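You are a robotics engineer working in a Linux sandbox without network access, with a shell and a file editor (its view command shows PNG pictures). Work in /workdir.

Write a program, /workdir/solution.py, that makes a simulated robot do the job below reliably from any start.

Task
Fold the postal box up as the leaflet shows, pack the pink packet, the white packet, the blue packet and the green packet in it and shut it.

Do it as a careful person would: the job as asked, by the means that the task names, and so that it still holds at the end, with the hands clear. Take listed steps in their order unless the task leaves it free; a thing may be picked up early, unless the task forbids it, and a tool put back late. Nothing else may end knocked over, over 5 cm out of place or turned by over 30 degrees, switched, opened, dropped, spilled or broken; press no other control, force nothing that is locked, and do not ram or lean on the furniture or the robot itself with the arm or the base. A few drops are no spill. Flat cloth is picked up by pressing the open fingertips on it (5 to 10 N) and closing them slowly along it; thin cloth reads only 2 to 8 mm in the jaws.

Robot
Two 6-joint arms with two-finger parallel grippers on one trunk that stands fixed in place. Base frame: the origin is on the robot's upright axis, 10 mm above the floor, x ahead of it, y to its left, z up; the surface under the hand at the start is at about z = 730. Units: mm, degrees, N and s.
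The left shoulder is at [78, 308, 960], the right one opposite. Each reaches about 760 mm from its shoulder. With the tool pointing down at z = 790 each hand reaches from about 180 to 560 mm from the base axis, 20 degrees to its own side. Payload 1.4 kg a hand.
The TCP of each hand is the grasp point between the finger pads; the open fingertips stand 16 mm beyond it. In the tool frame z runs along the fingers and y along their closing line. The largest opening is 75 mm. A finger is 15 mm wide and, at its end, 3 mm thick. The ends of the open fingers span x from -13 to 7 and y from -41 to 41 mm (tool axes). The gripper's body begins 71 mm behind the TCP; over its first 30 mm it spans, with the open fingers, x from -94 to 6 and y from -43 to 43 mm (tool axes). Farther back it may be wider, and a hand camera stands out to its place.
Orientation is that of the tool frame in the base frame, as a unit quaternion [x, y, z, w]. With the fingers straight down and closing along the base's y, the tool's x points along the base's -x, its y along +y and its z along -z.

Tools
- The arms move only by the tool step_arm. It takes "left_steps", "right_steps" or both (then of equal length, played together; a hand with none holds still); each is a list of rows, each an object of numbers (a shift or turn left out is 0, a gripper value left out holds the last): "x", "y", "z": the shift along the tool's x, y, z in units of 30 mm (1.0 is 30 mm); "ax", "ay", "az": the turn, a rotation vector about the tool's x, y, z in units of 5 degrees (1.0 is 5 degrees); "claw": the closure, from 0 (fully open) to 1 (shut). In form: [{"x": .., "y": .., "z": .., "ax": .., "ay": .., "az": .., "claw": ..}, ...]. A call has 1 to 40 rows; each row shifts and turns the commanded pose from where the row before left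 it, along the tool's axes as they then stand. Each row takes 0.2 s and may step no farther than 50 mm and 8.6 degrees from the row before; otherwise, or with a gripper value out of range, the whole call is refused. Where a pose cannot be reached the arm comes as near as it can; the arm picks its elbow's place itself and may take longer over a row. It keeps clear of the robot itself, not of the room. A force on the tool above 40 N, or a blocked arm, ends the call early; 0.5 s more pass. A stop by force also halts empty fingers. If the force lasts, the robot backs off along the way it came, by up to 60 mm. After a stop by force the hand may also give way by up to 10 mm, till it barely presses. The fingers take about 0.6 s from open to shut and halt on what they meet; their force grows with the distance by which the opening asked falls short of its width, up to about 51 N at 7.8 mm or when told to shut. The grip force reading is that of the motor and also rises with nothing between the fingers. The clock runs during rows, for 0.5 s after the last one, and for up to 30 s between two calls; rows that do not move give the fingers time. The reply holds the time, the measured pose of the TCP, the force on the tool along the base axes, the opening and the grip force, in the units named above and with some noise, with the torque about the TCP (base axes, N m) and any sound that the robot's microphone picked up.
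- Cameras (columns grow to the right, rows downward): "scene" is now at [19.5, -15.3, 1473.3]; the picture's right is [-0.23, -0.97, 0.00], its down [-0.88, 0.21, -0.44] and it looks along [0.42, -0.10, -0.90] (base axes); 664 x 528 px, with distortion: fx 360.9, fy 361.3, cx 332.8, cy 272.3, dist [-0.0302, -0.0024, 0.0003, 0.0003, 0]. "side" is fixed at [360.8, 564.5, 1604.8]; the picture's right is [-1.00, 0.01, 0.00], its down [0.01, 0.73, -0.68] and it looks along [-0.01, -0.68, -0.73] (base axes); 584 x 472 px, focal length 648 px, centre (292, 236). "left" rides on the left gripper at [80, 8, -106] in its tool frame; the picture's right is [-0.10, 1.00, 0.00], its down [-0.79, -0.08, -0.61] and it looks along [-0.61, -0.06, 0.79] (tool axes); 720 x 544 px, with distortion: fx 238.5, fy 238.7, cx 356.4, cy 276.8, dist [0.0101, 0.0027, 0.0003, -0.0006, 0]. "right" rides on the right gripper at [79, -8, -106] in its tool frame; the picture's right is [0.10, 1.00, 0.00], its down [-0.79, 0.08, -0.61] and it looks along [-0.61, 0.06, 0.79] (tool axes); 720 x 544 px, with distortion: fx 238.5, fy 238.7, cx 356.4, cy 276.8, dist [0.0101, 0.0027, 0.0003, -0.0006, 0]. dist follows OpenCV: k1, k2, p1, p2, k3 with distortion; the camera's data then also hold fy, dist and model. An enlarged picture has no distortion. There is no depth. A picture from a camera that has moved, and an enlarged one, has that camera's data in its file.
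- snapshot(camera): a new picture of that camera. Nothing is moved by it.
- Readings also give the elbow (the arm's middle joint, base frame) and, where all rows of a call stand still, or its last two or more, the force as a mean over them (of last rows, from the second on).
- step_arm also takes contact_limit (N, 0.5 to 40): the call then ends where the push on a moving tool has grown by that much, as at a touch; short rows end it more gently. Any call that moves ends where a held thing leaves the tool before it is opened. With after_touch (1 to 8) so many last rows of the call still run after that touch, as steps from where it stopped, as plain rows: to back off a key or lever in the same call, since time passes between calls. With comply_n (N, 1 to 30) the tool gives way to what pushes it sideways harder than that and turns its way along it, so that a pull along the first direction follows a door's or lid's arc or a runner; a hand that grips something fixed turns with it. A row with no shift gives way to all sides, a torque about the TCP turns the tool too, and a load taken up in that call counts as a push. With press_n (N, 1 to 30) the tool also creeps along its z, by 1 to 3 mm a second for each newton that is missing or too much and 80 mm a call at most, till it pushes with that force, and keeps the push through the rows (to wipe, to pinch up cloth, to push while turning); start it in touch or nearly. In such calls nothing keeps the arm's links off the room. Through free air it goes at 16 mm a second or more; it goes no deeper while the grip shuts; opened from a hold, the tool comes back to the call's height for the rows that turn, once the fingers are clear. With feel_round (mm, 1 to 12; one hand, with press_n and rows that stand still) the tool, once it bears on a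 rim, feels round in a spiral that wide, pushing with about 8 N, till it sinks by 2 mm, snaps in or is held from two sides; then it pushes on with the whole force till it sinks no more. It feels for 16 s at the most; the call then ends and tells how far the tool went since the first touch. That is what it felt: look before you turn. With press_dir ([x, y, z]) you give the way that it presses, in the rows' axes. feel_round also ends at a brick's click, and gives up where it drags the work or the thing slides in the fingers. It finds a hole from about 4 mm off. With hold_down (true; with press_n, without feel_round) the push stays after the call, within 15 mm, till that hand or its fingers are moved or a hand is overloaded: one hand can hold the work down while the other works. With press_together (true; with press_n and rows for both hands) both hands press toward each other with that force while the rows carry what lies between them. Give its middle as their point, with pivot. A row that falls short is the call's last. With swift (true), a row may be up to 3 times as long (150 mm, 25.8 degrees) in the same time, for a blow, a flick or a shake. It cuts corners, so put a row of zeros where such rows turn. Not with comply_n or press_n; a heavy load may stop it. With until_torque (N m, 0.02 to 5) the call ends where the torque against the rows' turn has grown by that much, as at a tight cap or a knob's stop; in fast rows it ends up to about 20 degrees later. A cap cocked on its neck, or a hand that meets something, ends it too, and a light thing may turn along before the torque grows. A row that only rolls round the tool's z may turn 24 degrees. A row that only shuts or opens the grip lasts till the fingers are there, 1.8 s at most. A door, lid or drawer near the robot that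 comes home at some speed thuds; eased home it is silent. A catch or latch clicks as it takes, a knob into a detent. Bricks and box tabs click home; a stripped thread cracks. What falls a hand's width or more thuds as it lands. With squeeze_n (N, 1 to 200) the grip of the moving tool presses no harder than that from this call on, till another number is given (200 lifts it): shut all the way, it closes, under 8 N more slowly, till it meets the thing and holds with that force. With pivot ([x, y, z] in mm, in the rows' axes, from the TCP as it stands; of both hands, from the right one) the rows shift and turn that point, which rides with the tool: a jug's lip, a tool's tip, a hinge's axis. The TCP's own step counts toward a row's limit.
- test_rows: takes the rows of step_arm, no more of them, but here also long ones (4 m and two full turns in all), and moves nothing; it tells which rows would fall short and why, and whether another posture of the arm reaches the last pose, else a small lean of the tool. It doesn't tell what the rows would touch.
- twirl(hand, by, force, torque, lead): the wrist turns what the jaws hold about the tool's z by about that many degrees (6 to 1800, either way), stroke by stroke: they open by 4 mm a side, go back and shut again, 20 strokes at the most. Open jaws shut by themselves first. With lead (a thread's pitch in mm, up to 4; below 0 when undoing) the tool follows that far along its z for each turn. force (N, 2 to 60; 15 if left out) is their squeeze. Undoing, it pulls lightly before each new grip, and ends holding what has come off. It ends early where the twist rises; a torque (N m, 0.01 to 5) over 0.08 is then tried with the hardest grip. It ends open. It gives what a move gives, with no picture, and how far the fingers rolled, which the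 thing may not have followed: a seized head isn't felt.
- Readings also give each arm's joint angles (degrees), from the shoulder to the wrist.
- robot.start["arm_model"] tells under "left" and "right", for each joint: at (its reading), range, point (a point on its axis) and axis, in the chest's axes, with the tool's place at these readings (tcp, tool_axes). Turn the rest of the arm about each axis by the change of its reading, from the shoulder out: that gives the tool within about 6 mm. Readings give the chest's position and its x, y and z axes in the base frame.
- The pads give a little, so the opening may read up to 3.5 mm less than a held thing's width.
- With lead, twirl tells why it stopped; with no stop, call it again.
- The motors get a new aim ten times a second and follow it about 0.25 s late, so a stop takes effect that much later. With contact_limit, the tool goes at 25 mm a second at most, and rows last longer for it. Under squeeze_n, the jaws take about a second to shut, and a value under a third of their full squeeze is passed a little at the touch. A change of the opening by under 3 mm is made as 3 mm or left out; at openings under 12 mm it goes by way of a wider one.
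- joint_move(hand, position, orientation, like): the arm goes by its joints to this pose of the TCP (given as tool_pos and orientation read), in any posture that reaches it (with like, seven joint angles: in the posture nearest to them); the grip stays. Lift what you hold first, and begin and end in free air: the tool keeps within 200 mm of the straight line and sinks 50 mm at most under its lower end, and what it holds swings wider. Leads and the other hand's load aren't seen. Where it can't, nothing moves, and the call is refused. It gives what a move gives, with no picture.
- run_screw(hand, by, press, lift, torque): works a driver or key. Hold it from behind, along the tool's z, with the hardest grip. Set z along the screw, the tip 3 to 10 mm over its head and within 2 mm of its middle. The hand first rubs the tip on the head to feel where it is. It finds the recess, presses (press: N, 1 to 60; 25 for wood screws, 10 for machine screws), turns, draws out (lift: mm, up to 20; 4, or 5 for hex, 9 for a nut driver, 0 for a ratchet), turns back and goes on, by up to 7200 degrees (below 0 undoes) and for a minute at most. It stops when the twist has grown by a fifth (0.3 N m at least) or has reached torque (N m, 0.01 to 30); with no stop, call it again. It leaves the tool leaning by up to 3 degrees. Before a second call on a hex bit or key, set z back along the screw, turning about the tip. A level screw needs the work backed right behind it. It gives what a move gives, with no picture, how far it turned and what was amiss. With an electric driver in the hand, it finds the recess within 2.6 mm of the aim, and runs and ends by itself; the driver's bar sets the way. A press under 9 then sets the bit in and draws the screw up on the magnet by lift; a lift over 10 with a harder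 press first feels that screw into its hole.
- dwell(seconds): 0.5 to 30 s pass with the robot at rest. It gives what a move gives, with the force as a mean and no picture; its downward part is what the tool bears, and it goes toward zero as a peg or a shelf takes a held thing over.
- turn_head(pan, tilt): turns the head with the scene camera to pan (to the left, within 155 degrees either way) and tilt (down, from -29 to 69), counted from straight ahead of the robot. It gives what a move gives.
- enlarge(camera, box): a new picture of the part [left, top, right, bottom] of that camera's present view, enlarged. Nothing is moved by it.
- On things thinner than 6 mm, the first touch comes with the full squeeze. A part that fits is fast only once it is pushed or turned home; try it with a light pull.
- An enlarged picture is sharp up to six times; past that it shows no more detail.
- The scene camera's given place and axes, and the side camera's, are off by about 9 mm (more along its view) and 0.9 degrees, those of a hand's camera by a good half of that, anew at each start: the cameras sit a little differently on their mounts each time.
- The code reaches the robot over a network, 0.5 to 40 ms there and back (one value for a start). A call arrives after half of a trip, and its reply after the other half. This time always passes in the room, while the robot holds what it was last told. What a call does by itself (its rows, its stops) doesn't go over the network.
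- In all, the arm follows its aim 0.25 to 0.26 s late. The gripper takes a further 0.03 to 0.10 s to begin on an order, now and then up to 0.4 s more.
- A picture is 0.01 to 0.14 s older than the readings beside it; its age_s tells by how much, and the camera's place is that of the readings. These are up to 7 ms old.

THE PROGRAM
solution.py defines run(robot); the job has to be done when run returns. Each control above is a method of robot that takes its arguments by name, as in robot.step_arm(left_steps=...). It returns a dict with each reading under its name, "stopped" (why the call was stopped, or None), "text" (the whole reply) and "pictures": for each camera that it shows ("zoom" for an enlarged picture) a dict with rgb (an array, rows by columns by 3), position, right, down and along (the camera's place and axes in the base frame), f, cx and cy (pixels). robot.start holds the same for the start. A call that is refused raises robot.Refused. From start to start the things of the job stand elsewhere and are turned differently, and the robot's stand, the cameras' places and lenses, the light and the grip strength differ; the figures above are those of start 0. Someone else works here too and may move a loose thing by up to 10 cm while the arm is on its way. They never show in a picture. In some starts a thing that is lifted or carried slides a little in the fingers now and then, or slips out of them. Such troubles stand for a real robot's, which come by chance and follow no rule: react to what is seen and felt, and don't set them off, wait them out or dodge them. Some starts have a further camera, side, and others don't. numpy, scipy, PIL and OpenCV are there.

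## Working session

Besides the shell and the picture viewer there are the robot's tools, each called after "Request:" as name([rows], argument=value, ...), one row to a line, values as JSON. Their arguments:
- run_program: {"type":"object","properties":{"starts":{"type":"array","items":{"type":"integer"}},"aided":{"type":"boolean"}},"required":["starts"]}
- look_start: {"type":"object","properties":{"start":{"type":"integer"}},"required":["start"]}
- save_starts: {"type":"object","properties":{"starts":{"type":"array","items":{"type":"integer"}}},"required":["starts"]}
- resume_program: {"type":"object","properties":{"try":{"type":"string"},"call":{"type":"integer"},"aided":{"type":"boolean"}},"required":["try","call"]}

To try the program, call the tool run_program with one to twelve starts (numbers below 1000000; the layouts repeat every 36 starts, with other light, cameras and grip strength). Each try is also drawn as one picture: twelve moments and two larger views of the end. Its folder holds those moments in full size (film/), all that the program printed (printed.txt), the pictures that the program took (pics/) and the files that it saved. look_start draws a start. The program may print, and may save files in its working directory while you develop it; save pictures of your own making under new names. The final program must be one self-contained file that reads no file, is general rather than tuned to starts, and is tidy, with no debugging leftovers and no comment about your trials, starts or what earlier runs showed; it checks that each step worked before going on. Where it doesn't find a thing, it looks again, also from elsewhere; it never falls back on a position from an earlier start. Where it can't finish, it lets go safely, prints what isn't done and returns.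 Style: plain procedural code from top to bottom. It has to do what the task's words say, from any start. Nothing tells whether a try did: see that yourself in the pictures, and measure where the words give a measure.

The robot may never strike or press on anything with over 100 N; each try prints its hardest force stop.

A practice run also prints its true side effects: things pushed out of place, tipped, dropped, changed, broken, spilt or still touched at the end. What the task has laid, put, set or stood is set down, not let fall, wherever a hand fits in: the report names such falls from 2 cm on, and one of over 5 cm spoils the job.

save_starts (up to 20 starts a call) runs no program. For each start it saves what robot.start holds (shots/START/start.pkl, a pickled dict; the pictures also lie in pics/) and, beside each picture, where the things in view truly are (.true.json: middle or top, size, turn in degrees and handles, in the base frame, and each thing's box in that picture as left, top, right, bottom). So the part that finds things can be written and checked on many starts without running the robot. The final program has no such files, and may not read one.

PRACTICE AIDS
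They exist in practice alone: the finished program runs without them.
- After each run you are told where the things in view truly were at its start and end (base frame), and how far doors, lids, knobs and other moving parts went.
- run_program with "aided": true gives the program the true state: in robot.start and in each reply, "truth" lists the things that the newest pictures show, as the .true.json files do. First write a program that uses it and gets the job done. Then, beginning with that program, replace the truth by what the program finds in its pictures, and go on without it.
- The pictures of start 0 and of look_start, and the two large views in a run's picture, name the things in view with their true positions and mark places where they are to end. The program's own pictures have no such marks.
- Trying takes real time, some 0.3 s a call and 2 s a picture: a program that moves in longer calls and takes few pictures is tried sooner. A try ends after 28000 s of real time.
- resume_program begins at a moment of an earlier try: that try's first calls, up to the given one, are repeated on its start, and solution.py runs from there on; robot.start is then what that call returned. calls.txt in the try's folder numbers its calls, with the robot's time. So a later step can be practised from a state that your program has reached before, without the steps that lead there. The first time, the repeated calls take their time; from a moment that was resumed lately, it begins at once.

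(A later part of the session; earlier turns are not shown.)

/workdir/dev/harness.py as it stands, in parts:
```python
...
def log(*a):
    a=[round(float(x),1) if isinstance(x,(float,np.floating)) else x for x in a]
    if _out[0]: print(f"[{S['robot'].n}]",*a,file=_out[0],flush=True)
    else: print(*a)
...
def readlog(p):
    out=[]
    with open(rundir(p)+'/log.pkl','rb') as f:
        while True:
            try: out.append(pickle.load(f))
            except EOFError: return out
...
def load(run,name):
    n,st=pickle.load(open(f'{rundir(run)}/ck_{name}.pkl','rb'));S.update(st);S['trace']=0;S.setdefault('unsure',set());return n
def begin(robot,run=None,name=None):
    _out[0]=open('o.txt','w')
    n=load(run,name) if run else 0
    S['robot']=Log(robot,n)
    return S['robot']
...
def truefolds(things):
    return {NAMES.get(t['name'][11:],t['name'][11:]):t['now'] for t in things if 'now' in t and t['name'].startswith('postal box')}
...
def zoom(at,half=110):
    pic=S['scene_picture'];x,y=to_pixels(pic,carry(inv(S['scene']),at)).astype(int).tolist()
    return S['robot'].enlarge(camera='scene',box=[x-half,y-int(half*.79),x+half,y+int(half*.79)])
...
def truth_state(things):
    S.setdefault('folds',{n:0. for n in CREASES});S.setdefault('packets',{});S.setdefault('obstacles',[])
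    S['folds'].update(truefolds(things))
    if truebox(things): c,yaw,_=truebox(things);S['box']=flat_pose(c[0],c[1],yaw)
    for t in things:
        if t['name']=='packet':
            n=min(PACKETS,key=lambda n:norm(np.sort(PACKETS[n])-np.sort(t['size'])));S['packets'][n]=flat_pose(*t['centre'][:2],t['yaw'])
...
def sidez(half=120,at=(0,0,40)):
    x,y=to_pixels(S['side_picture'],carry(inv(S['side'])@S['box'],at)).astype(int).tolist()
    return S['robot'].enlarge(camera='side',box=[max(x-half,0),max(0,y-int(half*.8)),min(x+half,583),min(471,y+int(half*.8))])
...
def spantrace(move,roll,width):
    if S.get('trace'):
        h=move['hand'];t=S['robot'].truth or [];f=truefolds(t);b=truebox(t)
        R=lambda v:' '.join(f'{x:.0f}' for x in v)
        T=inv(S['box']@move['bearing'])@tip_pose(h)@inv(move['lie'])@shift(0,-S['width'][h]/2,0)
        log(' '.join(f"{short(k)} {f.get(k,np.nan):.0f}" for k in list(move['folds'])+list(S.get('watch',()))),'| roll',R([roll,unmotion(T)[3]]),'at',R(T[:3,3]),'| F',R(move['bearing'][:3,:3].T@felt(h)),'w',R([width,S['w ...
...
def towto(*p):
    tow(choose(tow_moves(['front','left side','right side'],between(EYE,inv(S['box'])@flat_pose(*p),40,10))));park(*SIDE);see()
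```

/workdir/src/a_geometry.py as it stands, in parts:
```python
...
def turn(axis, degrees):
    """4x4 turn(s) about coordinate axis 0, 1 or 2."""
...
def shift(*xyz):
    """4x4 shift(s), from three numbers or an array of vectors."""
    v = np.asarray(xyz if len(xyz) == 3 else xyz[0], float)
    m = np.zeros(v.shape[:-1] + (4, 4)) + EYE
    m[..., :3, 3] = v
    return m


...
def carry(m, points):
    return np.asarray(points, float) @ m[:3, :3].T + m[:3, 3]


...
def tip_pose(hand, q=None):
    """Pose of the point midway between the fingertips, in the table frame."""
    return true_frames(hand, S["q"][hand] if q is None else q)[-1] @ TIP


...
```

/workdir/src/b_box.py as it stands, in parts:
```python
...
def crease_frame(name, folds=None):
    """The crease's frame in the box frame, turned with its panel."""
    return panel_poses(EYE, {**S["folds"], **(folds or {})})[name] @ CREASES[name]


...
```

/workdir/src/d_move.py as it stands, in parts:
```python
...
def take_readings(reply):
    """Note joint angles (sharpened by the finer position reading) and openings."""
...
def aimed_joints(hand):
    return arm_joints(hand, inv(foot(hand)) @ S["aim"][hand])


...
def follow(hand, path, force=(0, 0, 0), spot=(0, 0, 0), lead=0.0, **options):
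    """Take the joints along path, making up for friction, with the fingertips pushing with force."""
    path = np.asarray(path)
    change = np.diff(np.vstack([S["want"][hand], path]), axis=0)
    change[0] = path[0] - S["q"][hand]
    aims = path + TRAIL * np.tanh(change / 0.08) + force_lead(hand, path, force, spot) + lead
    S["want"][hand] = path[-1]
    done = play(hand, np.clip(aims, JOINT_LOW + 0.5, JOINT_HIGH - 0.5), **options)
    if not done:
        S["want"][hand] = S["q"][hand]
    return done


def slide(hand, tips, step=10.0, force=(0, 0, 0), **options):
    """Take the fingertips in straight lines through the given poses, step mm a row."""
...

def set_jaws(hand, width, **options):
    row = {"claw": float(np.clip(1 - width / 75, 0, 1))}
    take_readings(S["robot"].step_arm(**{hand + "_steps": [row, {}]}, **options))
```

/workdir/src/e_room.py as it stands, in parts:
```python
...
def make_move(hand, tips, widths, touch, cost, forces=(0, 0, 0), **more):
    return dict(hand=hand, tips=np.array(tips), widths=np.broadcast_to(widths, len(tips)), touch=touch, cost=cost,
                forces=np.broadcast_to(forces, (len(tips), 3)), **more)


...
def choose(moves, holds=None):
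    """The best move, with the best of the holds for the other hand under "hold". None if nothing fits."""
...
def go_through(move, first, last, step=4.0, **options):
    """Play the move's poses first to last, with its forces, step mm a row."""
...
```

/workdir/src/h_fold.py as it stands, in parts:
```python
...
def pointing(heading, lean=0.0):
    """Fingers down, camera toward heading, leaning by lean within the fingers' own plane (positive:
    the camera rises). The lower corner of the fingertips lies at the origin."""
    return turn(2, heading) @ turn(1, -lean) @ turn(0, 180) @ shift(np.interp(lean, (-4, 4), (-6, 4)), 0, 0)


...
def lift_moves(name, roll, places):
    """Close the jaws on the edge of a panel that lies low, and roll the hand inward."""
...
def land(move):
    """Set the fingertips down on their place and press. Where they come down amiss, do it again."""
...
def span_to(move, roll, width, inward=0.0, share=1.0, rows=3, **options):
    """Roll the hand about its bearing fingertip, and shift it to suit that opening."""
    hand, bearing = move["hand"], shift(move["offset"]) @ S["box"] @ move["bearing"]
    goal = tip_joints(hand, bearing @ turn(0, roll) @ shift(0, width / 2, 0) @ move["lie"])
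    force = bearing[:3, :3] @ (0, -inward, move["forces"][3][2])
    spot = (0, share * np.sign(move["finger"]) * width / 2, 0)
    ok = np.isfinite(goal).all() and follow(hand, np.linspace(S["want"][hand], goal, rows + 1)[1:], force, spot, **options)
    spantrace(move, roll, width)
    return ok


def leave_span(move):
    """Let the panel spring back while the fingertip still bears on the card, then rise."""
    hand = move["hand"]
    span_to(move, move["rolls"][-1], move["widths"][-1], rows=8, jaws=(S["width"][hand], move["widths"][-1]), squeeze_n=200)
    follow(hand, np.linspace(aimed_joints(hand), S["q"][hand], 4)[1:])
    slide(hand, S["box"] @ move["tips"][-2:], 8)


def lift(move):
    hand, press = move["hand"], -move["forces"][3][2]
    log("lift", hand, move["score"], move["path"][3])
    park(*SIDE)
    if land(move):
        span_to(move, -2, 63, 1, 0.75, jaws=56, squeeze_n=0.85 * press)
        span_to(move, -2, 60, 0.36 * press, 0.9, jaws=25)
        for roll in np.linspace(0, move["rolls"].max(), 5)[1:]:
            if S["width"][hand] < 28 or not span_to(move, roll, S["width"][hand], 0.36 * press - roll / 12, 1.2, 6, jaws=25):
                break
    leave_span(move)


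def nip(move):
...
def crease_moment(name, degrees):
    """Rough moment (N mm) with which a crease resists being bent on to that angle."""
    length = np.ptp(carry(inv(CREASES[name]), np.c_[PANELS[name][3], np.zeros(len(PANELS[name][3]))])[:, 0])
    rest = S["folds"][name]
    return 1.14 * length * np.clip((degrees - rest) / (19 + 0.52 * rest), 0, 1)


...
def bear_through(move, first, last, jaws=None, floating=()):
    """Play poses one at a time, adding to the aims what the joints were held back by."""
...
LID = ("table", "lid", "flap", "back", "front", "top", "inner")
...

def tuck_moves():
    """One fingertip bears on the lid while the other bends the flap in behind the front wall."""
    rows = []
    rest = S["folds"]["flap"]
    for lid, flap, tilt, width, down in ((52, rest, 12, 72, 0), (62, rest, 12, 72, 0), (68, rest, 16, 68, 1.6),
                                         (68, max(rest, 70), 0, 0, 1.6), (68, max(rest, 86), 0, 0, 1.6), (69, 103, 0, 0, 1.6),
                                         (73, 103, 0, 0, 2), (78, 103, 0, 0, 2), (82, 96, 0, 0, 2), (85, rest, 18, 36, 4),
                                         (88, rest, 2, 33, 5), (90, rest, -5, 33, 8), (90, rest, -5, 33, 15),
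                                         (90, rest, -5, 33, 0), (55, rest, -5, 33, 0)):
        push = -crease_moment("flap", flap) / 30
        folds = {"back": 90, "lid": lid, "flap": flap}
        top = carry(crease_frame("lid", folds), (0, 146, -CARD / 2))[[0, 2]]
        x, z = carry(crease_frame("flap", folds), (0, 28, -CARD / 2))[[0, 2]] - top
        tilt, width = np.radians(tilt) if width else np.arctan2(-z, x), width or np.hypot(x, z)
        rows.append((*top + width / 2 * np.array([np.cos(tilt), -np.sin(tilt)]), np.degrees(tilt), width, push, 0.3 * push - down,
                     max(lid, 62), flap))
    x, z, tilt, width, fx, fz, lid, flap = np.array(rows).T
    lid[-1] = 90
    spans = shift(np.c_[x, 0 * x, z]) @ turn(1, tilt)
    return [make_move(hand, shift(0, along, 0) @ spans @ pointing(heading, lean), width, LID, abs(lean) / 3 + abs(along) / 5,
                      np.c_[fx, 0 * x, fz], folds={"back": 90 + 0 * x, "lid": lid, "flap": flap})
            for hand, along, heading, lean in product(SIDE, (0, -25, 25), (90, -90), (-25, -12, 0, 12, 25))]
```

```bash
cd /workdir; python3 - <<'E'
exec(open('/workdir/dev/harness.py').read())
load(53,'ears')
for run,a,b in ((56,786,793),(56,803,809),(55,827,831)):
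  for n,c,k,r in readlog(run):
    if a<=n<=b and c=='step_arm':
        take_readings(r);truth_state(r['truth']);w=S['width']['right']
        T=inv(S['box']@CREASES['right wing'])@tip_pose('right')
        rows=k['right_steps']
        print(n,round(S['folds']['right wing']),w,r['right_finger_force'],carry(T,[(-5,w/2,0),(-5,-w/2,0)]).ravel(),len(rows),np.array([rows[0].get(x,0) for x in ('x','y','z','ax','ay','az')])*[30,30,30,5,5,5],k.get('squeeze_n'))
E
```

```text
786 0 75.0 0.0 [ 22.1  51.9  55.8  22.2 -23.1  58.5] 20 [-2.6 25.5 17.7 -0.4  1.3 -5.4] None
787 0 75.0 0.0 [ 22.7  52.8   7.5  22.6 -22.2  10.1] 5 [-9.8  3.4  5.5 -0.9 -1.4  0.9] None
788 0 75.0 0.1 [ 24.8  52.5   0.2  24.7 -22.5   2.9] 6 [-9.7  1.9 -1.7 -0.3 -1.4  0.2] None
789 0 74.9 0.0 [ 25.2  54.1  -1.3  25.  -20.8   0.4] 5 [-1.7  4.2 -0.4 -0.9 -0.4  0.2] None
790 0 61.6 16.5 [ 25.7  40.7  -1.3  25.5 -20.9   0.5] 3 [ -7.5 -10.5  -1.1   2.4  -1.2  -0.3] 21.25
791 0 60.8 17.6 [ 25.9  37.1  -1.7  25.8 -23.6   0.8] 3 [ -6.6 -34.9  -3.    7.9  -1.2  -0.3] None
792 0 25.0 0.1 [ 25.5   1.7   4.4  25.8 -23.1   1. ] 6 [-0.9  5.5  0.7 -4.1  0.4 -0.7] None
793 0 67.9 0.0 [ 26.6  48.9   2.2  26.1 -19.    0.9] 8 [ 8.1 43.5 -3.1 -7.3  0.9  1.3] 200
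803 0 74.9 0.0 [ 22.3  54.5   8.5  22.4 -20.4  11. ] 5 [-1.   2.1 10.  -1.   0.   1.1] None
804 0 74.8 0.0 [ 24.9  53.6   0.4  24.8 -21.1   3. ] 6 [-9.6 -1.7 -1.6  0.1 -1.4  0. ] None
805 0 74.8 0.1 [ 25.6  56.1  -1.2  25.7 -18.7   0.8] 5 [-4.8  1.9 -1.7 -0.4 -0.9 -0.2] None
806 0 60.8 11.5 [ 24.7  40.8  -1.3  24.9 -19.9   0.6] 3 [ -5.  -12.   -1.1   2.4  -0.6  -0.2] 21.25
807 0 59.5 19.1 [ 25.   37.4  -1.6  25.1 -22.1   0.8] 4 [ -5.3 -17.5  -3.8   4.   -1.2  -0.1] None
808 0 39.3 0.1 [ 25.1  16.7   7.6  25.5 -22.1   1.2] 6 [-1.8  4.9 -0.2 -4.   0.2 -0.7] None
809 0 24.4 0.1 [ 25.2  -0.5   9.7  25.7 -23.3   1. ] 6 [-1.7 -5.2  0.9 -0.5 -0.  -0.3] None
827 2 74.8 0.2 [ -0.2  53.    1.1  -0.3 -21.7   3.8] 6 [-9.   2.3 -6.6 -0.3 -2.   0.2] None
828 2 74.8 0.0 [  2.6  55.1  -1.3   2.2 -19.7   0.6] 5 [-0.9  2.8  2.1 -0.6 -0.6 -0.4] None
829 1 61.8 14.4 [  3.1  41.6  -1.4   3.  -20.2   0.6] 3 [  5.4 -12.4   3.9   2.4   1.2   0.1] 22
830 1 60.8 18.1 [  2.4  38.6  -2.    2.5 -22.1   0.5] 3 [  0.7 -33.8   2.3   7.5   0.6  -0.6] None
831 13 60.1 17.5 [  2.7  37.6   6.1   2.9 -22.3   0.9] 4 [ 3.4  2.3 -3.6 -3.1  0.4 -1.3] None
```

```bash
cd /workdir; python3 - <<'E'
p='src/h_fold.py';s=open(p).read()
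a=s.index("    force = bearing[:3, :3] @ (0, -inward");b=s.index("    spantrace(move, roll, width)")
s=s[:a]+'''    load = np.r_[bearing[:3, :3] @ (0, -inward, move["forces"][3][2]), 0, share * np.sign(move["finger"]) * width / 2, 0]
    loads, move["load"] = np.linspace(move.get("load", load), load, rows + 1)[1:], load
    ok = np.isfinite(goal).all() and follow(hand, np.linspace(S["want"][hand], goal, rows + 1)[1:], loads[:, :3], loads[:, 3:], **options)
'''+s[b:]
a=s.index("        span_to(move, -2, 60, 0.36");b=s.index("                break\n    leave_span(move)\n\n\ndef nip(")
s=s[:a]+'''        span_to(move, -2, S["width"][hand], 0.3 * press, 0.9, 5, jaws=25)
        for roll in (1, 6, *np.linspace(15, move["rolls"].max(), 4)):
            inward, share = 0.3 * press - roll / 15, min(1 + roll / 60, 1.2)
            if S["width"][hand] < 28 or not span_to(move, roll, S["width"][hand], inward, share, 5, jaws=25):
'''+s[b:]
open(p,'w').write(s)
E
cp solution.py /tmp/full.py
cat > solution.py <<'E'
exec(open('/workdir/dev/harness.py').read())
def run(robot):
    robot=begin(robot,54,'flat');robot.n=785
    S['watch']=();n='right wing';out={}
    for v in [(7.5,21,.9,1.,0),(5,21,.9,1.,0),(7.5,21,1.,1.1,0),(7.5,21,.9,1.,1),(7.5,30,.9,1.,0),(7.5,14,.9,1.,0)]*4:
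        inward,sq,s0,s1,flat=v
        S['folds'][n]=0
        m=choose(lift_moves(n,44,(0,-25)));h=m['hand']
        if flat:
            lie=pointing(0 if m['finger']>0 else 180,0);m['tips']=m['tips']@inv(m['lie'])@lie;m['lie']=lie
        land(m);r0=truefolds(robot.truth).get(n)
        span_to(m,-2,63,1,.75,jaws=56,squeeze_n=sq)
        span_to(m,-2,S['width'][h],inward,s0,5,jaws=25)
        span_to(m,1,S['width'][h],inward,s1,5,jaws=25)
        span_to(m,4,S['width'][h],inward,1.1,4,jaws=25)
        out.setdefault(v,[]).append((r0,round(truefolds(robot.truth).get(n)),round(S['width'][h])))
        span_to(m,-2,S['width'][h],0,.5,4,jaws=25)
        leave_span(m)
        T=S['box']@m['bearing']@shift(0,15,0)@m['lie']
        slide(h,T);follow(h,[S['want'][h]]*2,(0,0,-10));slide(h,shift(0,0,30)@T)
        truth_state(zoom(carry(S['box'],[-30,0,40]),130)['truth'])
    for v in out: log(v,out[v])
E
```

```text
(no output)
```

Request:
resume_program(try="054_start25", call=785, aided=true)

```text
start 25: the program ran to its end; ended at 1796 s after 437 calls; force stops 0; side effects: none; picture: runs/057_start25/film.png
truly, at the start (base frame, mm): postal box middle [399.0, -1.0, 736.0], turned 151.0 degrees; packet middle [579.0, 335.0, 748.0], turned -2.0 degrees; postal box inside top [398.0, -2.0, 738.0], turned 151.0 degrees; packet middle [517.0, 255.0, 744.0], turned 3.0 degrees; packet middle [587.0, 162.0, 745.0], turned -153.0 degrees; packet middle [694.0, 255.0, 749.0], turned -61.0 degrees; postal box back wall middle [344.0, -103.0, 736.0], turned to -0.0 degrees (shut 90.0, open 0.0); postal box right back ear middle [229.0, -40.0, 736.0], turned to 0.0 degrees (shut 90.0, open 0.0); postal box lid middle [291.0, -200.0, 736.0],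 turned to 0.0 degrees (shut 90.0, open 0.0); postal box right side middle [284.0, 61.0, 736.0], turned to 0.0 degrees (shut 90.0, open 0.0); postal box right lid wing middle [183.0, -145.0, 736.0], turned to 0.0 degrees (shut 90.0, open 0.0); postal box left back ear middle [459.0, -164.0, 736.0], turned to 0.0 degrees (shut 90.0, open 0.0); postal box left side middle [514.0, -63.0, 736.0], turned to 0.0 degrees (shut 90.0, open 0.0); postal box right front ear middle [340.0, 165.0, 736.0], turned to -0.0 degrees (shut 90.0, open 0.0); postal box left lid wing middle [395.0, -260.0, 736.0], turned to 0.0 degrees (shut 90.0, open 0.0); postal box front wall middle [454.0, 101.0, 736.0], turned to -0.0 degrees (shut 90.0, open 0.0)
truly, at the end (base frame, mm): postal box middle [469.0, 46.0, 736.0], turned 149.0 degrees; packet middle [579.0, 335.0, 748.0], turned -2.0 degrees; postal box inside top [468.0, 45.0, 738.0], turned 149.0 degrees; packet middle [517.0, 255.0, 744.0], turned 3.0 degrees; packet middle [592.0, 169.0, 745.0], turned -154.0 degrees; packet middle [694.0, 255.0, 749.0], turned -61.0 degrees; postal box right lid wing middle [247.0, -88.0, 736.0], turned to 0.1 degrees (shut 90.0, open 0.0); postal box lid middle [352.0, -148.0, 736.0], turned to 0.0 degrees (shut 90.0, open 0.0); postal box right back ear middle [317.0, 4.0, 760.0], turned to -3.3 degrees (shut 90.0, open 0.0); postal box lid flap middle [302.0, -231.0, 753.0], turned to 57.0 degrees (shut 90.0, open 0.0); postal box back wall middle [409.0, -53.0, 736.0], turned to -0.0 degrees (shut 90.0, open 0.0); postal box left lid wing middle [440.0, -205.0, 755.0], turned to 81.9 degrees (shut 90.0, open 0.0); postal box left back ear middle [491.0, -74.0, 761.0], turned to 83.3 degrees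 (shut 90.0, open 0.0); postal box right side middle [378.0, 101.0, 760.0], turned to 88.6 degrees (shut 90.0, open 0.0); postal box left side middle [561.0, -9.0, 760.0], turned to 88.6 degrees (shut 90.0, open 0.0); postal box inner wall middle [513.0, 119.0, 762.0], turned to 102.2 degrees (shut 90.0, open 0.0)
truly, parts that move: postal box back wall turns from 90 (shut) to 0 (open) degrees: -0 at the start, -0.2 to -0 on the way, -0 at the end; postal box right back ear turns from 90 (shut) to 0 (open) degrees: 0 at the start, -3.4 to 0 on the way, -3.3 at the end; postal box lid turns from 90 (shut) to 0 (open) degrees: 0 at the start, 0 to 0.2 on the way, 0 at the end; postal box right side turns from 90 (shut) to 0 (open) degrees: 0 at the start, 0 to 88.8 on the way, 88.6 at the end; postal box right lid wing turns from 90 (shut) to 0 (open) degrees: 0 at the start, 0 to 12.6 on the way, 0.1 at the end; postal box left back ear turns from 90 (shut) to 0 (open) degrees: 0 at the start, 0 to 83.4 on the way, 83.3 at the end; postal box left side turns from 90 (shut) to 0 (open) degrees: 0 at the start, 0 to 88.8 on the way, 88.6 at the end; postal box right front ear turns from 90 (shut) to 0 (open) degrees: -0 at the start, -0 to -0 on the way, -0 at the end
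```

```bash
cd /workdir; dev/o | grep -v land | cut -c1-150 
```

```text
/workdir/runs/057_start25
[1222] (7.5, 21, 0.9, 1.0, 0) [(0.1, 9, 60), (0.0, 9, 59), (0.1, 9, 58), (0.2, 9, 60)]
[1222] (5, 21, 0.9, 1.0, 0) [(0.0, 10, 59), (0.0, 9, 61), (0.1, 9, 59), (0.4, 10, 57)]
[1222] (7.5, 21, 1.0, 1.1, 0) [(0.0, 9, 57), (0.0, 10, 60), (0.4, 9, 60), (0.4, 9, 57)]
[1222] (7.5, 21, 0.9, 1.0, 1) [(0.1, 10, 60), (0.1, 10, 61), (0.1, 10, 61), (0.4, 10, 58)]
[1222] (7.5, 30, 0.9, 1.0, 0) [(0.1, 11, 34), (0.0, 11, 33), (0.4, 13, 34), (0.6, 12, 38)]
[1222] (7.5, 14, 0.9, 1.0, 0) [(0.0, 8, 60), (0.0, 8, 60), (0.0, 8, 62), (0.1, 8, 60)]
```

```bash
cd /workdir; python3 - <<'E'
p='src/d_move.py';s=open(p).read()
s=s.replace('''def set_jaws(hand, width, **options):''','''def set_jaws(hand, width, squeeze_n=200):''').replace('''[row, {}]}, **options))''','''[row, {}]}, squeeze_n=squeeze_n))''')
open(p,'w').write(s)
E
cp /tmp/full.py solution.py
```

```text
(no output)
```

Request:
resume_program(try="054_start25", call=785, aided=true)

```text
start 25: the program ran to its end; ended at 1663 s after 291 calls; force stops 0; side effects: none; picture: runs/058_start25/film.png
truly, at the start (base frame, mm): postal box middle [399.0, -1.0, 736.0], turned 151.0 degrees; packet middle [579.0, 335.0, 748.0], turned -2.0 degrees; postal box inside top [398.0, -2.0, 738.0], turned 151.0 degrees; packet middle [517.0, 255.0, 744.0], turned 3.0 degrees; packet middle [587.0, 162.0, 745.0], turned -153.0 degrees; packet middle [694.0, 255.0, 749.0], turned -61.0 degrees; postal box back wall middle [344.0, -103.0, 736.0], turned to -0.0 degrees (shut 90.0, open 0.0); postal box right back ear middle [229.0, -40.0, 736.0], turned to 0.0 degrees (shut 90.0, open 0.0); postal box lid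 middle [291.0, -200.0, 736.0], turned to 0.0 degrees (shut 90.0, open 0.0); postal box right side middle [284.0, 61.0, 736.0], turned to 0.0 degrees (shut 90.0, open 0.0); postal box right lid wing middle [183.0, -145.0, 736.0], turned to 0.0 degrees (shut 90.0, open 0.0); postal box left back ear middle [459.0, -164.0, 736.0], turned to 0.0 degrees (shut 90.0, open 0.0); postal box left side middle [514.0, -63.0, 736.0], turned to 0.0 degrees (shut 90.0, open 0.0); postal box right front ear middle [340.0, 165.0, 736.0], turned to -0.0 degrees (shut 90.0, open 0.0); postal box left lid wing middle [395.0, -260.0, 736.0], turned to 0.0 degrees (shut 90.0, open 0.0); postal box front wall middle [454.0, 101.0, 736.0], turned to -0.0 degrees (shut 90.0, open 0.0)
truly, at the end (base frame, mm): postal box middle [411.0, 45.0, 736.0], turned 163.0 degrees; packet middle [374.0, 82.0, 751.0], turned -16.0 degrees; postal box inside top [410.0, 43.0, 738.0], turned 163.0 degrees; packet middle [460.0, 55.0, 747.0], turned -16.0 degrees; packet middle [439.0, -11.0, 748.0], turned 165.0 degrees; packet middle [694.0, 255.0, 749.0], turned -61.0 degrees; plywood divider middle [93.0, -647.0, 793.0], turned -127.0 degrees; plywood divider middle [71.0, -677.0, 793.0], turned -127.0 degrees; plywood divider middle [48.0, -708.0, 793.0], turned -127.0 degrees; plywood divider middle [25.0, -738.0, 793.0], turned -127.0 degrees; divider holder middle [48.0, -708.0, 747.0], turned -127.0 degrees; plywood divider middle [3.0, -769.0, 793.0], turned -127.0 degrees
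truly, parts that move: postal box back wall turns from 90 (shut) to 0 (open) degrees: -0 at the start, -0.2 to 90.5 on the way, 46.7 at the end; postal box right back ear turns from 90 (shut) to 0 (open) degrees: 0 at the start, -3.4 to 163.2 on the way, 86.2 at the end; postal box lid turns from 90 (shut) to 0 (open) degrees: 0 at the start, -1.6 to 78.6 on the way, 43 at the end; postal box right side turns from 90 (shut) to 0 (open) degrees: 0 at the start, 0 to 88.8 on the way, 88.6 at the end; postal box right lid wing turns from 90 (shut) to 0 (open) degrees: 0 at the start, -1.4 to 10.9 on the way, -1.4 at the end; postal box left back ear turns from 90 (shut) to 0 (open) degrees: 0 at the start, 0 to 90.1 on the way, 85.5 at the end; postal box left side turns from 90 (shut) to 0 (open) degrees: 0 at the start, 0 to 88.8 on the way, 88.7 at the end; postal box right front ear turns from 90 (shut) to 0 (open) degrees: -0 at the start, -0 to 89.6 on the way, 89.6 at the end
```

```bash
cd /workdir; dev/o | grep -v -e land -e tip -e push -e "lid 12/" | cut -c1-130 | sed 's/front 90 top 7. inner 102//; s/RS 89 RFE 90//; s/LS 89 LFE 90//'
```

```text
/workdir/runs/058_start25
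[785] lift right 51.3 [ 50.5  41.1 106.   39.   92.5  -1.7]
[801]  [476.  37.  56.]  flap 57  RBE -3  LBE 83 LW 82
[801] lift right 49.6 [ 50.9  41.1 106.   39.1  92.5  -1.3]
[819]  [474.  39.  56.]  flap 57  RBE -3  LBE 83 LW 82
[819] lift right 47.9 [ 51.3  41.2 105.8  39.3  92.5  -0.9]
[839]  [472.  40.  56.]  flap 57  RBE -3  LBE 83 LW 82
[839] lift right 45.9 [ 51.6  41.1 105.9  39.3  92.4  -0.5]
[857]  [470.  41.  55.]  flap 57  RBE -3  LBE 83 LW 82
[857] lift right 41.4 [ 52.4  41.3 105.4  39.6  92.2   1.2]
[874]  [468.  43.  55.]  flap 57  RBE -3  LBE 83 LW 82
[874] nip right 58.5 [ 28.4  33.9 117.1  13.9 106.6 -26.2]
[897]  [468.  43.  55.]  flap 57  RBE -3  LBE 83 LW 90
[906]  ([410.0, 43.0, 736.0], 71.0, 0) flap 57 LW 90
[929] True
[935]  [410.  43.  71.]  flap 57  RBE 84  LBE 83 LW 90
[935] CHECKPOINT ears
[935] right 0.6 45.7
[961]  [411.  42.  72.]  back 13 flap 57  RBE 84  LBE 83 LW 90
[984] True
[990]  [411.  42.  72.]  back 13 lid -2 flap 57  RBE 84  LBE 83 LW 90
[991] back 28.0 lid -1.6
[991] CHECKPOINT up
[991] pink ('left', 54.25, 5.75)
[1000] white ('left', 57.75, 2.25)
[1009] blue ('left', np.float64(43.128236112054495), 16.25)
[1018] green None
[1020]  ([411.0, 42.0, 736.0], 72.0, 0) lid -2 flap 57 LW 90
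[1020] CHECKPOINT packed
[1020] right 40.4 [ 0.8 -0.  -0.6] [ 0.4 -0.  -0.9]
[1028] 2 back 28/28 lid -2/-2  | err -1 4 1 | F 2 -1 -1 w 0 37 | box -1 -0 -0 0
[1037] 9 back 90/90 lid 20/20  | err 0 -2 -1 | F 4 -0 -3 w 0 38 | box -2 -1 1 0
[1038] 10 back 90/90 lid 27/27  | err 1 0 2 | F 3 0 -4 w 0 36 | box -2 -1 1 0
[1039] 11 back 90/90 lid 34/35  | err 2 1 2 | F 3 0 -4 w 0 37 | box -2 -1 1 0
[1040] 12 back 90/90 lid 41/42  | err 2 1 -0 | F 1 0 -4 w 0 36 | box -2 -1 1 0
[1041] 13 back 90/90 lid 48/48  | err -1 1 -0 | F 1 0 -4 w 0 37 | box -2 -1 1 0
[1042] 14 back 90/90 lid 55/56  | err -2 1 -2 | F 1 0 -3 w 0 37 | box -2 -1 1 0
[1043] 15 back 90/90 lid 62/63  | err -2 1 -2 | F 0 0 -3 w 0 37 | box -2 -1 1 0
[1044] 15 back 90/90 lid 62/62  | err -2 -0 0 | F 1 -0 -1 w 0 36 | box -2 -1 1 0
[1045] CHECKPOINT swung
[1048]  ([411.0, 40.0, 736.0], 73.0, 0)  back 90 lid 62 flap 57 LS 89 LBE 90 LW 89
[1048] 56.0
[1051] 1 back 90/90 lid 62/62 flap 57/57  | err 2 3 -0 | F -1 -1 -2 w 72 0 | box 0 0 -0 0
[1052] 2 back 90/90 lid 68/68 flap 57/57  | err 2 3 -2 | F -1 -1 -3 w 68 0 | box 0 0 -0 0
[1053] 2 back 90/90 lid 68/65 flap 57/57  | err -2 -4 5 | F -1 -1 -2 w 68 1 | box 0 -1 -0 0
[1054] 59.2
[1058] CHECKPOINT backed
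[1060] 3 back 90/88 lid 68/58 flap 70/91  | err -13 -3 23 | F -1 -1 -14 w 46 0 | box 1 -1 -0 0
[1061] STOPPED stopped in row 1 (left hand): the held thing left the tool; the commanded pose is now the measured one
[1063] 4 back 90/89 lid 68/79 flap 86/76  | err 4 3 -23 | F -3 1 -2 w 41 1 | box 0 2 1 0
[1064] CHECKPOINT pressed
[1066]  ([410.0, 44.0, 736.0], 74.0, 0)  back 84 lid 67 flap 47 RBE 89 RW -1 LBE 89 LW 89
[1069]  ([410.0, 44.0, 736.0], 74.0, 0)  back 84 lid 67 flap 47 RBE 89 RW -1 LBE 89 LW 89
[1075]  ([411.0, 45.0, 736.0], 73.0, 0) 
```

```bash
cd /workdir; python3 - <<'E'
p='src/d_move.py';s=open(p).read()
s=s.replace('''    S["want"][hand] = path[-1]
    done =''','''    if len(aims) == 1:
        aims = np.nan_to_num(np.linspace(aimed_joints(hand) - aims[0], 0, 4)[1:]) + aims
    S["want"][hand] = path[-1]
    done =''')
open(p,'w').write(s)
p='src/h_fold.py';s=open(p).read()
a=s.index("def tuck_moves")
s=s[:a]+'''def tuck_moves():
    """One fingertip of the open hand holds the lid down while the other bends the flap in behind the front wall.
    A step: the lid's angle, that other fingertip's place along and under the lid, and the push on the lid."""
    steps = [(50, 205, 24, 0), (61, 205, 24, 0), (68, 205, 24, 1.6), (68, 188, 24, 1.6), (68, 180, 24, 1.6), (68, 173, 24, 1.6),
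             (69, 167, 24, 1.6), (73, 167, 24, 2), (77, 167, 23, 2), (80.5, 168, 21, 2), (82, 178, 17, 3), (84, 190, 6, 4),
             (87, 200, -3, 5), (90, 210, -6, 7), (90, 210, -6, 14), (90, 210, -6, 0), (60, 210, -6, 0)]
    lid, along, under, down = np.array(steps).T
    flap = np.maximum(np.degrees(np.arctan2(under, along - 174.4)), S["folds"]["flap"])
    frames = crease_frame("lid", {"back": 90, "lid": lid})
    slope = np.arcsin((under + CARD / 2) / 74)
    middles = (frames @ np.c_[0 * lid, along - 37 * np.cos(slope), under - 37 * np.sin(slope), 1 + 0 * lid][..., None])[:, :3, 0]
    spans = shift(middles) @ turn(1, np.degrees(slope) + 90 - np.r_[68, 68, lid[2:-1], 90])
    forces = frames[:, :3, 2] * down[:, None] - frames[:, :3, 1] * (crease_moment("flap", flap) / 27 * (lid < 81))[:, None]
    return [make_move(hand, shift(0, side, 0) @ spans @ pointing(heading, lean), 75, LID, abs(lean) / 3 + abs(side) / 5, forces,
                      folds={"back": 90 + 0 * lid, "lid": np.r_[62, 62, lid[2:-1], 90], "flap": flap})
            for hand, side, heading, lean in product(SIDE, (0, -25, 25), (90, -90), (-25, -12, 0, 12, 25))]
'''
open(p,'w').write(s)
s=open('solution.py').read()
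s=s.replace("lift_moves(n,roll,(0,-25,25))","lift_moves(n,roll,(0,-25))").replace("                lift(m)\n","                S['trace']=1;S['watch']=();lift(m);S['trace']=0\n")
s=s.replace("            if S['folds'][n]>85: break\n","            if S['folds'][n]>85: break\n            if k==1 and S['folds'][n]<8: return\n")
s=s.replace("bear_through(t,3,12)","bear_through(t,3,14)").replace("go_through(t,13,14,5)","go_through(t,15,16,5)")
open('solution.py','w').write(s)
E
python3 - <<'E'
exec(open('/workdir/dev/harness.py').read())
load(58,'swung');t=choose([k for k in tuck_moves() if k['hand']=='left']);print(t['score'],t['folds']['flap'],t['tips'][:,[0,2],3].ravel(),t['forces'][:,[0,2]].ravel())
E
```

```text
56.0 [ 57.3  57.3  57.3  60.5  76.9  93.3 107.1 107.1 107.8 106.9  78.   57.3  57.3  57.3  57.3  57.3  57.3] [ 46.9 151.3  63.6 123.1  71.3 103.8  55.6  97.4  48.1  94.4  41.6  91.8  36.7  87.3  38.9  78.4  40.2  69.8  41.5  62.9  50.7  62.8  61.2  64.5  71.1  61.5  81.4  54.5  81.4  54.5  81.4  54.5  56.3
 140.5] [  0.   -0.    0.   -0.    0.6  -1.5   0.1  -1.7  -2.5  -2.7  -5.   -3.8  -7.1  -4.4  -7.3  -4.3  -7.6  -3.8  -7.8  -3.3   0.4  -3.    0.4  -4.    0.3  -5.    0.   -7.    0.  -14.    0.   -0.    0.
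  -0. ]
```

Request:
resume_program(try="054_start25", call=785, aided=true)

```text
start 25: the program ran to its end; ended at 1234 s after 34 calls; force stops 0; side effects: none; picture: runs/059_start25/film.png
truly, at the start (base frame, mm): postal box middle [399.0, -1.0, 736.0], turned 151.0 degrees; packet middle [579.0, 335.0, 748.0], turned -2.0 degrees; postal box inside top [398.0, -2.0, 738.0], turned 151.0 degrees; packet middle [517.0, 255.0, 744.0], turned 3.0 degrees; packet middle [587.0, 162.0, 745.0], turned -153.0 degrees; packet middle [694.0, 255.0, 749.0], turned -61.0 degrees; postal box back wall middle [344.0, -103.0, 736.0], turned to -0.0 degrees (shut 90.0, open 0.0); postal box right back ear middle [229.0, -40.0, 736.0], turned to 0.0 degrees (shut 90.0, open 0.0); postal box lid middle [291.0, -200.0, 736.0], turned to 0.0 degrees (shut 90.0, open 0.0); postal box right side middle [284.0, 61.0, 736.0], turned to 0.0 degrees (shut 90.0, open 0.0); postal box right lid wing middle [183.0, -145.0, 736.0], turned to 0.0 degrees (shut 90.0, open 0.0); postal box left back ear middle [459.0, -164.0, 736.0], turned to 0.0 degrees (shut 90.0, open 0.0); postal box left side middle [514.0, -63.0, 736.0], turned to 0.0 degrees (shut 90.0, open 0.0); postal box right front ear middle [340.0, 165.0, 736.0], turned to -0.0 degrees (shut 90.0, open 0.0); postal box left lid wing middle [395.0, -260.0, 736.0], turned to 0.0 degrees (shut 90.0, open 0.0); postal box front wall middle [454.0, 101.0, 736.0], turned to -0.0 degrees (shut 90.0, open 0.0)
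truly, at the end (base frame, mm): postal box middle [475.0, 39.0, 736.0], turned 146.0 degrees; packet middle [579.0, 335.0, 748.0], turned -2.0 degrees; postal box inside top [474.0, 37.0, 738.0], turned 146.0 degrees; packet middle [517.0, 255.0, 744.0], turned 3.0 degrees; packet middle [592.0, 169.0, 745.0], turned -154.0 degrees; packet middle [694.0, 255.0, 749.0], turned -61.0 degrees; postal box right lid wing middle [246.0, -84.0, 736.0], turned to 0.5 degrees (shut 90.0, open 0.0); postal box right back ear middle [320.0, 4.0, 760.0], turned to -3.4 degrees (shut 90.0, open 0.0); postal box lid middle [347.0, -149.0, 736.0], turned to 0.0 degrees (shut 90.0, open 0.0); postal box lid flap middle [293.0, -229.0, 753.0], turned to 57.2 degrees (shut 90.0, open 0.0); postal box back wall middle [410.0, -57.0, 736.0], turned to -0.0 degrees (shut 90.0, open 0.0); postal box left lid wing middle [432.0, -210.0, 755.0], turned to 82.1 degrees (shut 90.0, open 0.0); postal box right side middle [386.0, 99.0, 760.0], turned to 88.8 degrees (shut 90.0, open 0.0); postal box left back ear middle [490.0, -82.0, 761.0], turned to 83.4 degrees (shut 90.0, open 0.0); postal box left side middle [563.0, -21.0, 760.0], turned to 88.8 degrees (shut 90.0, open 0.0); postal box inner wall middle [522.0, 109.0, 762.0], turned to 102.1 degrees (shut 90.0, open 0.0)
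truly, parts that move: postal box back wall turns from 90 (shut) to 0 (open) degrees: -0 at the start, -0.2 to -0 on the way, -0 at the end; postal box right back ear turns from 90 (shut) to 0 (open) degrees: 0 at the start, -3.4 to 0 on the way, -3.4 at the end; postal box lid turns from 90 (shut) to 0 (open) degrees: 0 at the start, 0 to 0.2 on the way, 0 at the end; postal box right side turns from 90 (shut) to 0 (open) degrees: 0 at the start, 0 to 88.8 on the way, 88.8 at the end; postal box right lid wing turns from 90 (shut) to 0 (open) degrees: 0 at the start, 0 to 5.4 on the way, 0.5 at the end; postal box left back ear turns from 90 (shut) to 0 (open) degrees: 0 at the start, 0 to 83.4 on the way, 83.4 at the end; postal box left side turns from 90 (shut) to 0 (open) degrees: 0 at the start, 0 to 88.8 on the way, 88.8 at the end; postal box right front ear turns from 90 (shut) to 0 (open) degrees: -0 at the start, -0 to 89.6 on the way, 89.6 at the end
```

```bash
cd /workdir; dev/o | grep -v -e land -e tip -e push -e "lid [1-5]./..  |" -e "lid 12/" -e True| cut -c1-130 | sed 's/front 90 top 7. inner 102//; s/RS 89 RFE 90//; s/LS 89 LFE 90//'
```

```text
/workdir/runs/059_start25
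[785] lift right 40.0 [ 50.1  37.3 113.4  35.4  92.6  -2.1]
[790] RW 0 | roll -2 -2 at 0 3 -0 | F -0 1 -26 w 63 61 19 | box -0 2 -0
[791] RW 0 | roll -2 -2 at 1 0 0 | F -0 -4 -26 w 61 61 18 | box -0 2 -0
[792] RW 5 | roll 1 1 at 1 0 0 | F 0 -4 -24 w 61 61 18 | box -0 2 -0
[793] RW 0 | roll 6 5 at 1 -0 0 | F 0 -3 -24 w 61 51 0 | box -0 2 -0
[794] RW 0 | roll 15 13 at 1 -0 0 | F 1 -2 -23 w 51 24 0 | box -0 2 -0
[795] RW 0 | roll 0 1 at 1 5 -0 | F 0 3 -25 w 68 68 0 | box -0 2 -0
[801]  [476.  37.  56.]  flap 57  RBE -3  LBE 83 LW 82
[801] lift right 38.3 [ 50.4  37.3 113.4  35.5  92.6  -1.7]
[808] RW 0 | roll -2 -2 at -1 3 -0 | F -0 1 -25 w 63 61 17 | box 0 1 -0
[809] RW 0 | roll -2 -2 at -1 1 -0 | F -0 -4 -26 w 61 61 20 | box 0 1 -0
[810] RW 5 | roll 1 1 at -1 1 0 | F 0 -4 -24 w 61 61 19 | box 0 1 -0
[811] RW 0 | roll 6 4 at -0 1 0 | F 0 -2 -24 w 61 38 0 | box 1 2 -0
[812] RW 0 | roll 15 13 at -0 0 -0 | F 1 -3 -22 w 38 24 0 | box 1 3 -0
[813] RW 0 | roll 0 2 at -0 5 -0 | F 0 3 -25 w 68 68 0 | box 1 3 -0
[819]  [475.  39.  56.]  flap 57  RBE -3  LBE 83 LW 82
```

```bash
cd /workdir; cp solution.py /tmp/full.py
cat > solution.py <<'E'
exec(open('/workdir/dev/harness.py').read())
def run(robot):
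    robot=begin(robot,54,'flat');robot.n=785
    S['watch']=();n='right wing';out={}
    for v in [(21,5,6,21),(21,2,6,21),(14,5,6,21),(30,5,6,21),(21,5,0,21),(21,5,-6,21),(21,5,18,21),(21,5,-18,21),(21,5,6,7),(35,5,6,7)]*3:
        sq,rows,lean,inside=v;inward=7.5
        S['folds'][n]=0
        m=choose(lift_moves(n,44,(0,)) ) or m;h=m['hand']
        lie=pointing(0 if m['finger']>0 else 180,lean);d=m['bearing']@shift(0,21-inside,0)@inv(m['bearing'])
        m={**m,'tips':d@m['tips']@inv(m['lie'])@lie,'lie':lie,'bearing':d@m['bearing']}
        land(m)
        span_to(m,-2,42+inside,1,.75,jaws=35+inside,squeeze_n=sq)
        span_to(m,-2,S['width'][h],inward,.9,5,jaws=25)
        span_to(m,1,S['width'][h],inward,1,rows,jaws=25)
        span_to(m,7,S['width'][h],inward,1.1,rows,jaws=25)
        a=round(truefolds(robot.truth).get(n));w=round(S['width'][h])
        robot.dwell(seconds=6)
        out.setdefault(v,[]).append((a,w,round(truefolds(sidez(40,(-226,120,0))['truth']).get(n))))
        span_to(m,-2,S['width'][h],0,.5,4,jaws=25)
        leave_span(m)
        truth_state(zoom(carry(S['box'],[-30,0,40]),130)['truth'])
        T=S['box']@CREASES[n]@shift(0,-6,1.5)@m['lie']
        slide(h,T);follow(h,[S['want'][h]]*2,(0,0,-10));slide(h,shift(0,0,30)@T)
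        truth_state(zoom(carry(S['box'],[-30,0,40]),130)['truth'])
        if S['box'][0,3]<470: towto(485,30,55)
    for v in out: log(v,out[v])
E
```

```text
(no output)
```

Request:
resume_program(try="054_start25", call=785, aided=true)

```text
start 25: the program ran to its end; ended at 2288 s after 673 calls; force stops 2, the hardest at 45 N; side effects: none; picture: runs/060_start25/film.png
truly, at the start (base frame, mm): postal box middle [399.0, -1.0, 736.0], turned 151.0 degrees; packet middle [579.0, 335.0, 748.0], turned -2.0 degrees; postal box inside top [398.0, -2.0, 738.0], turned 151.0 degrees; packet middle [517.0, 255.0, 744.0], turned 3.0 degrees; packet middle [587.0, 162.0, 745.0], turned -153.0 degrees; packet middle [694.0, 255.0, 749.0], turned -61.0 degrees; postal box back wall middle [344.0, -103.0, 736.0], turned to -0.0 degrees (shut 90.0, open 0.0); postal box right back ear middle [229.0, -40.0, 736.0], turned to 0.0 degrees (shut 90.0, open 0.0); postal box lid middle [291.0, -200.0, 736.0], turned to 0.0 degrees (shut 90.0, open 0.0); postal box right side middle [284.0, 61.0, 736.0], turned to 0.0 degrees (shut 90.0, open 0.0); postal box right lid wing middle [183.0, -145.0, 736.0], turned to 0.0 degrees (shut 90.0, open 0.0); postal box left back ear middle [459.0, -164.0, 736.0], turned to 0.0 degrees (shut 90.0, open 0.0); postal box left side middle [514.0, -63.0, 736.0], turned to 0.0 degrees (shut 90.0, open 0.0); postal box right front ear middle [340.0, 165.0, 736.0], turned to -0.0 degrees (shut 90.0, open 0.0); postal box left lid wing middle [395.0, -260.0, 736.0], turned to 0.0 degrees (shut 90.0, open 0.0); postal box front wall middle [454.0, 101.0, 736.0], turned to -0.0 degrees (shut 90.0, open 0.0)
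truly, at the end (base frame, mm): postal box middle [491.0, 34.0, 736.0], turned 151.0 degrees; packet middle [579.0, 335.0, 748.0], turned -2.0 degrees; postal box inside top [490.0, 32.0, 738.0], turned 151.0 degrees; packet middle [517.0, 255.0, 744.0], turned 3.0 degrees; packet middle [592.0, 169.0, 745.0], turned -154.0 degrees; packet middle [694.0, 255.0, 749.0], turned -61.0 degrees; postal box right lid wing middle [274.0, -109.0, 738.0], turned to 4.5 degrees (shut 90.0, open 0.0); postal box lid middle [382.0, -165.0, 736.0], turned to 0.0 degrees (shut 90.0, open 0.0); postal box right back ear middle [340.0, -15.0, 760.0], turned to -3.3 degrees (shut 90.0, open 0.0); postal box lid flap middle [335.0, -250.0, 753.0], turned to 56.8 degrees (shut 90.0, open 0.0); postal box back wall middle [435.0, -68.0, 736.0], turned to -0.0 degrees (shut 90.0, open 0.0); postal box left lid wing middle [472.0, -218.0, 755.0], turned to 81.7 degrees (shut 90.0, open 0.0); postal box right side middle [397.0, 85.0, 760.0], turned to 88.8 degrees (shut 90.0, open 0.0); postal box left back ear middle [517.0, -85.0, 761.0], turned to 83.1 degrees (shut 90.0, open 0.0); postal box left side middle [585.0, -18.0, 760.0], turned to 88.6 degrees (shut 90.0, open 0.0); postal box inner wall middle [532.0, 108.0, 762.0], turned to 102.2 degrees (shut 90.0, open 0.0)
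truly, parts that move: postal box back wall turns from 90 (shut) to 0 (open) degrees: -0 at the start, -0.2 to -0 on the way, -0 at the end; postal box right back ear turns from 90 (shut) to 0 (open) degrees: 0 at the start, -3.4 to 0 on the way, -3.3 at the end; postal box lid turns from 90 (shut) to 0 (open) degrees: 0 at the start, 0 to 0.2 on the way, 0 at the end; postal box right side turns from 90 (shut) to 0 (open) degrees: 0 at the start, 0 to 88.9 on the way, 88.8 at the end; postal box right lid wing turns from 90 (shut) to 0 (open) degrees: 0 at the start, 0 to 19.6 on the way, 4.5 at the end; postal box left back ear turns from 90 (shut) to 0 (open) degrees: 0 at the start, 0 to 83.4 on the way, 83.1 at the end; postal box left side turns from 90 (shut) to 0 (open) degrees: 0 at the start, 0 to 88.8 on the way, 88.6 at the end; postal box right front ear turns from 90 (shut) to 0 (open) degrees: -0 at the start, -0 to -0 on the way, -0 at the end
```

```bash
cd /workdir; dev/o | grep -v land | cut -c1-150 
```

```text
/workdir/runs/060_start25
[833]  ([484.0, 35.0, 736.0], 56.0, 0) flap 57 LW 82
[938] TEXT right hand out of reach, approached as far as the arm can: row 3 (row 3: the arm would meet the robot's body; short by 10.0 mm and 2.0 degr
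[938] STOPPED None
[939] TEXT right hand out of reach, approached as far as the arm can: row 1 (row 1: the arm would meet the robot's body; short by 34.0 mm and 7.0 degr
[939] STOPPED None
[940] TEXT right hand out of reach, approached as far as the arm can: row 1 (row 1: the arm would meet the robot's body; short by 34.0 mm and 6.0 degr
[940] STOPPED None
[941] TEXT right hand out of reach, approached as far as the arm can: row 1 (row 1: the arm would meet the robot's body; short by 33.0 mm and 6.0 degr
[941] STOPPED None
[942] TEXT right hand out of reach, approached as far as the arm can: row 1 (row 1: the arm would meet the robot's body; short by 34.0 mm and 6.0 degr
[942] STOPPED None
[945] TEXT right hand out of reach, approached as far as the arm can: row 1 (row 1: the arm would meet the robot's body; short by 32.0 mm and 6.0 degr
[945] STOPPED None
[946] TEXT right hand out of reach, approached as far as the arm can: row 1 (row 1: the arm would meet the robot's body; short by 33.0 mm and 6.0 degr
[946] STOPPED None
[1090]  ([485.0, 35.0, 736.0], 57.0, 0) flap 57
[1177] TEXT right hand out of reach, approached as far as the arm can: row 5 (row 5: the arm would meet the robot's body; short by 9.0 mm and 2.0 degr
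[1177] STOPPED None
[1178] TEXT right hand out of reach, approached as far as the arm can: row 1 (row 1: the arm would meet the robot's body; short by 31.0 mm and 6.0 deg
[1178] STOPPED None
[1179] TEXT right hand out of reach, approached as far as the arm can: row 1 (row 1: the arm would meet the robot's body; short by 32.0 mm and 6.0 deg
[1179] STOPPED None
[1180] TEXT right hand out of reach, approached as far as the arm can: row 1 (row 1: the arm would meet the robot's body; short by 30.0 mm and 5.0 deg
[1180] STOPPED None
[1181] TEXT right hand out of reach, approached as far as the arm can: row 1 (row 1: the arm would meet the robot's body; short by 30.0 mm and 5.0 deg
[1181] STOPPED None
[1184] TEXT right hand out of reach, approached as far as the arm can: row 1 (row 1: the arm would meet the robot's body; short by 30.0 mm and 5.0 deg
[1184] STOPPED None
[1185] TEXT right hand out of reach, approached as far as the arm can: row 1 (row 1: the arm would meet the robot's body; short by 32.0 mm and 6.0 deg
[1185] STOPPED None
[1189] STOPPED stopped in row 6 (right hand): the force on the tool passed its limit at 45 N (the readings are from after the stop); the commanded pos
[1289]  ([481.0, 31.0, 736.0], 56.0, 0) flap 57 LW 82
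[1318]  ([482.0, 35.0, 736.0], 56.0, 0) flap 57 LW 82
[1403] TEXT right hand out of reach, approached as far as the arm can: row 4 (row 4: the arm would meet the robot's body; short by 6.0 mm and 1.0 degr
[1403] STOPPED None
[1404] TEXT right hand out of reach, approached as far as the arm can: row 1 (row 1: the arm would meet the robot's body; short by 35.0 mm and 7.0 deg
[1404] STOPPED None
[1405] TEXT right hand out of reach, approached as far as the arm can: row 1 (row 1: the arm would meet the robot's body; short by 32.0 mm and 6.0 deg
[1405] STOPPED None
[1406] TEXT right hand out of reach, approached as far as the arm can: row 1 (row 1: the arm would meet the robot's body; short by 30.0 mm and 6.0 deg
[1406] STOPPED None
[1407] TEXT right hand out of reach, approached as far as the arm can: row 1 (row 1: the arm would meet the robot's body; short by 31.0 mm and 6.0 deg
[1407] STOPPED None
[1410] TEXT right hand out of reach, approached as far as the arm can: row 1 (row 1: the arm would meet the robot's body; short by 30.0 mm and 6.0 deg
[1410] STOPPED None
[1411] TEXT right hand out of reach, approached as far as the arm can: row 1 (row 1: the arm would meet the robot's body; short by 36.0 mm and 6.0 deg
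[1411] STOPPED None
[1416] STOPPED stopped in row 2 (right hand): the force on the tool passed its limit at 42 N (the readings are from after the stop); the commanded pos
[1458] (21, 5, 6, 21) [(0, 28, 0), (13, 60, 13), (4, 35, 4)]
[1458] (21, 2, 6, 21) [(0, 35, 0), (13, 60, 13), (4, 40, 4)]
[1458] (14, 5, 6, 21) [(0, 24, 0), (1, 26, 1), (4, 41, 4)]
[1458] (30, 5, 6, 21) [(11, 31, 11), (10, 31, 10), (14, 34, 14)]
[1458] (21, 5, 0, 21) [(14, 60, 14), (15, 61, 15), (17, 61, 17)]
[1458] (21, 5, -6, 21) [(14, 59, 14), (15, 61, 15), (18, 61, 18)]
[1458] (21, 5, 18, 21) [(14, 58, 14), (16, 55, 16), (16, 51, 15)]
[1458] (21, 5, -18, 21) [(4, 30, 4), (4, 48, 5), (8, 38, 8)]
[1458] (21, 5, 6, 7) [(10, 48, 10), (11, 47, 11), (19, 49, 20)]
[1458] (35, 5, 6, 7) [(13, 38, 13), (12, 35, 12), (19, 37, 19)]
```

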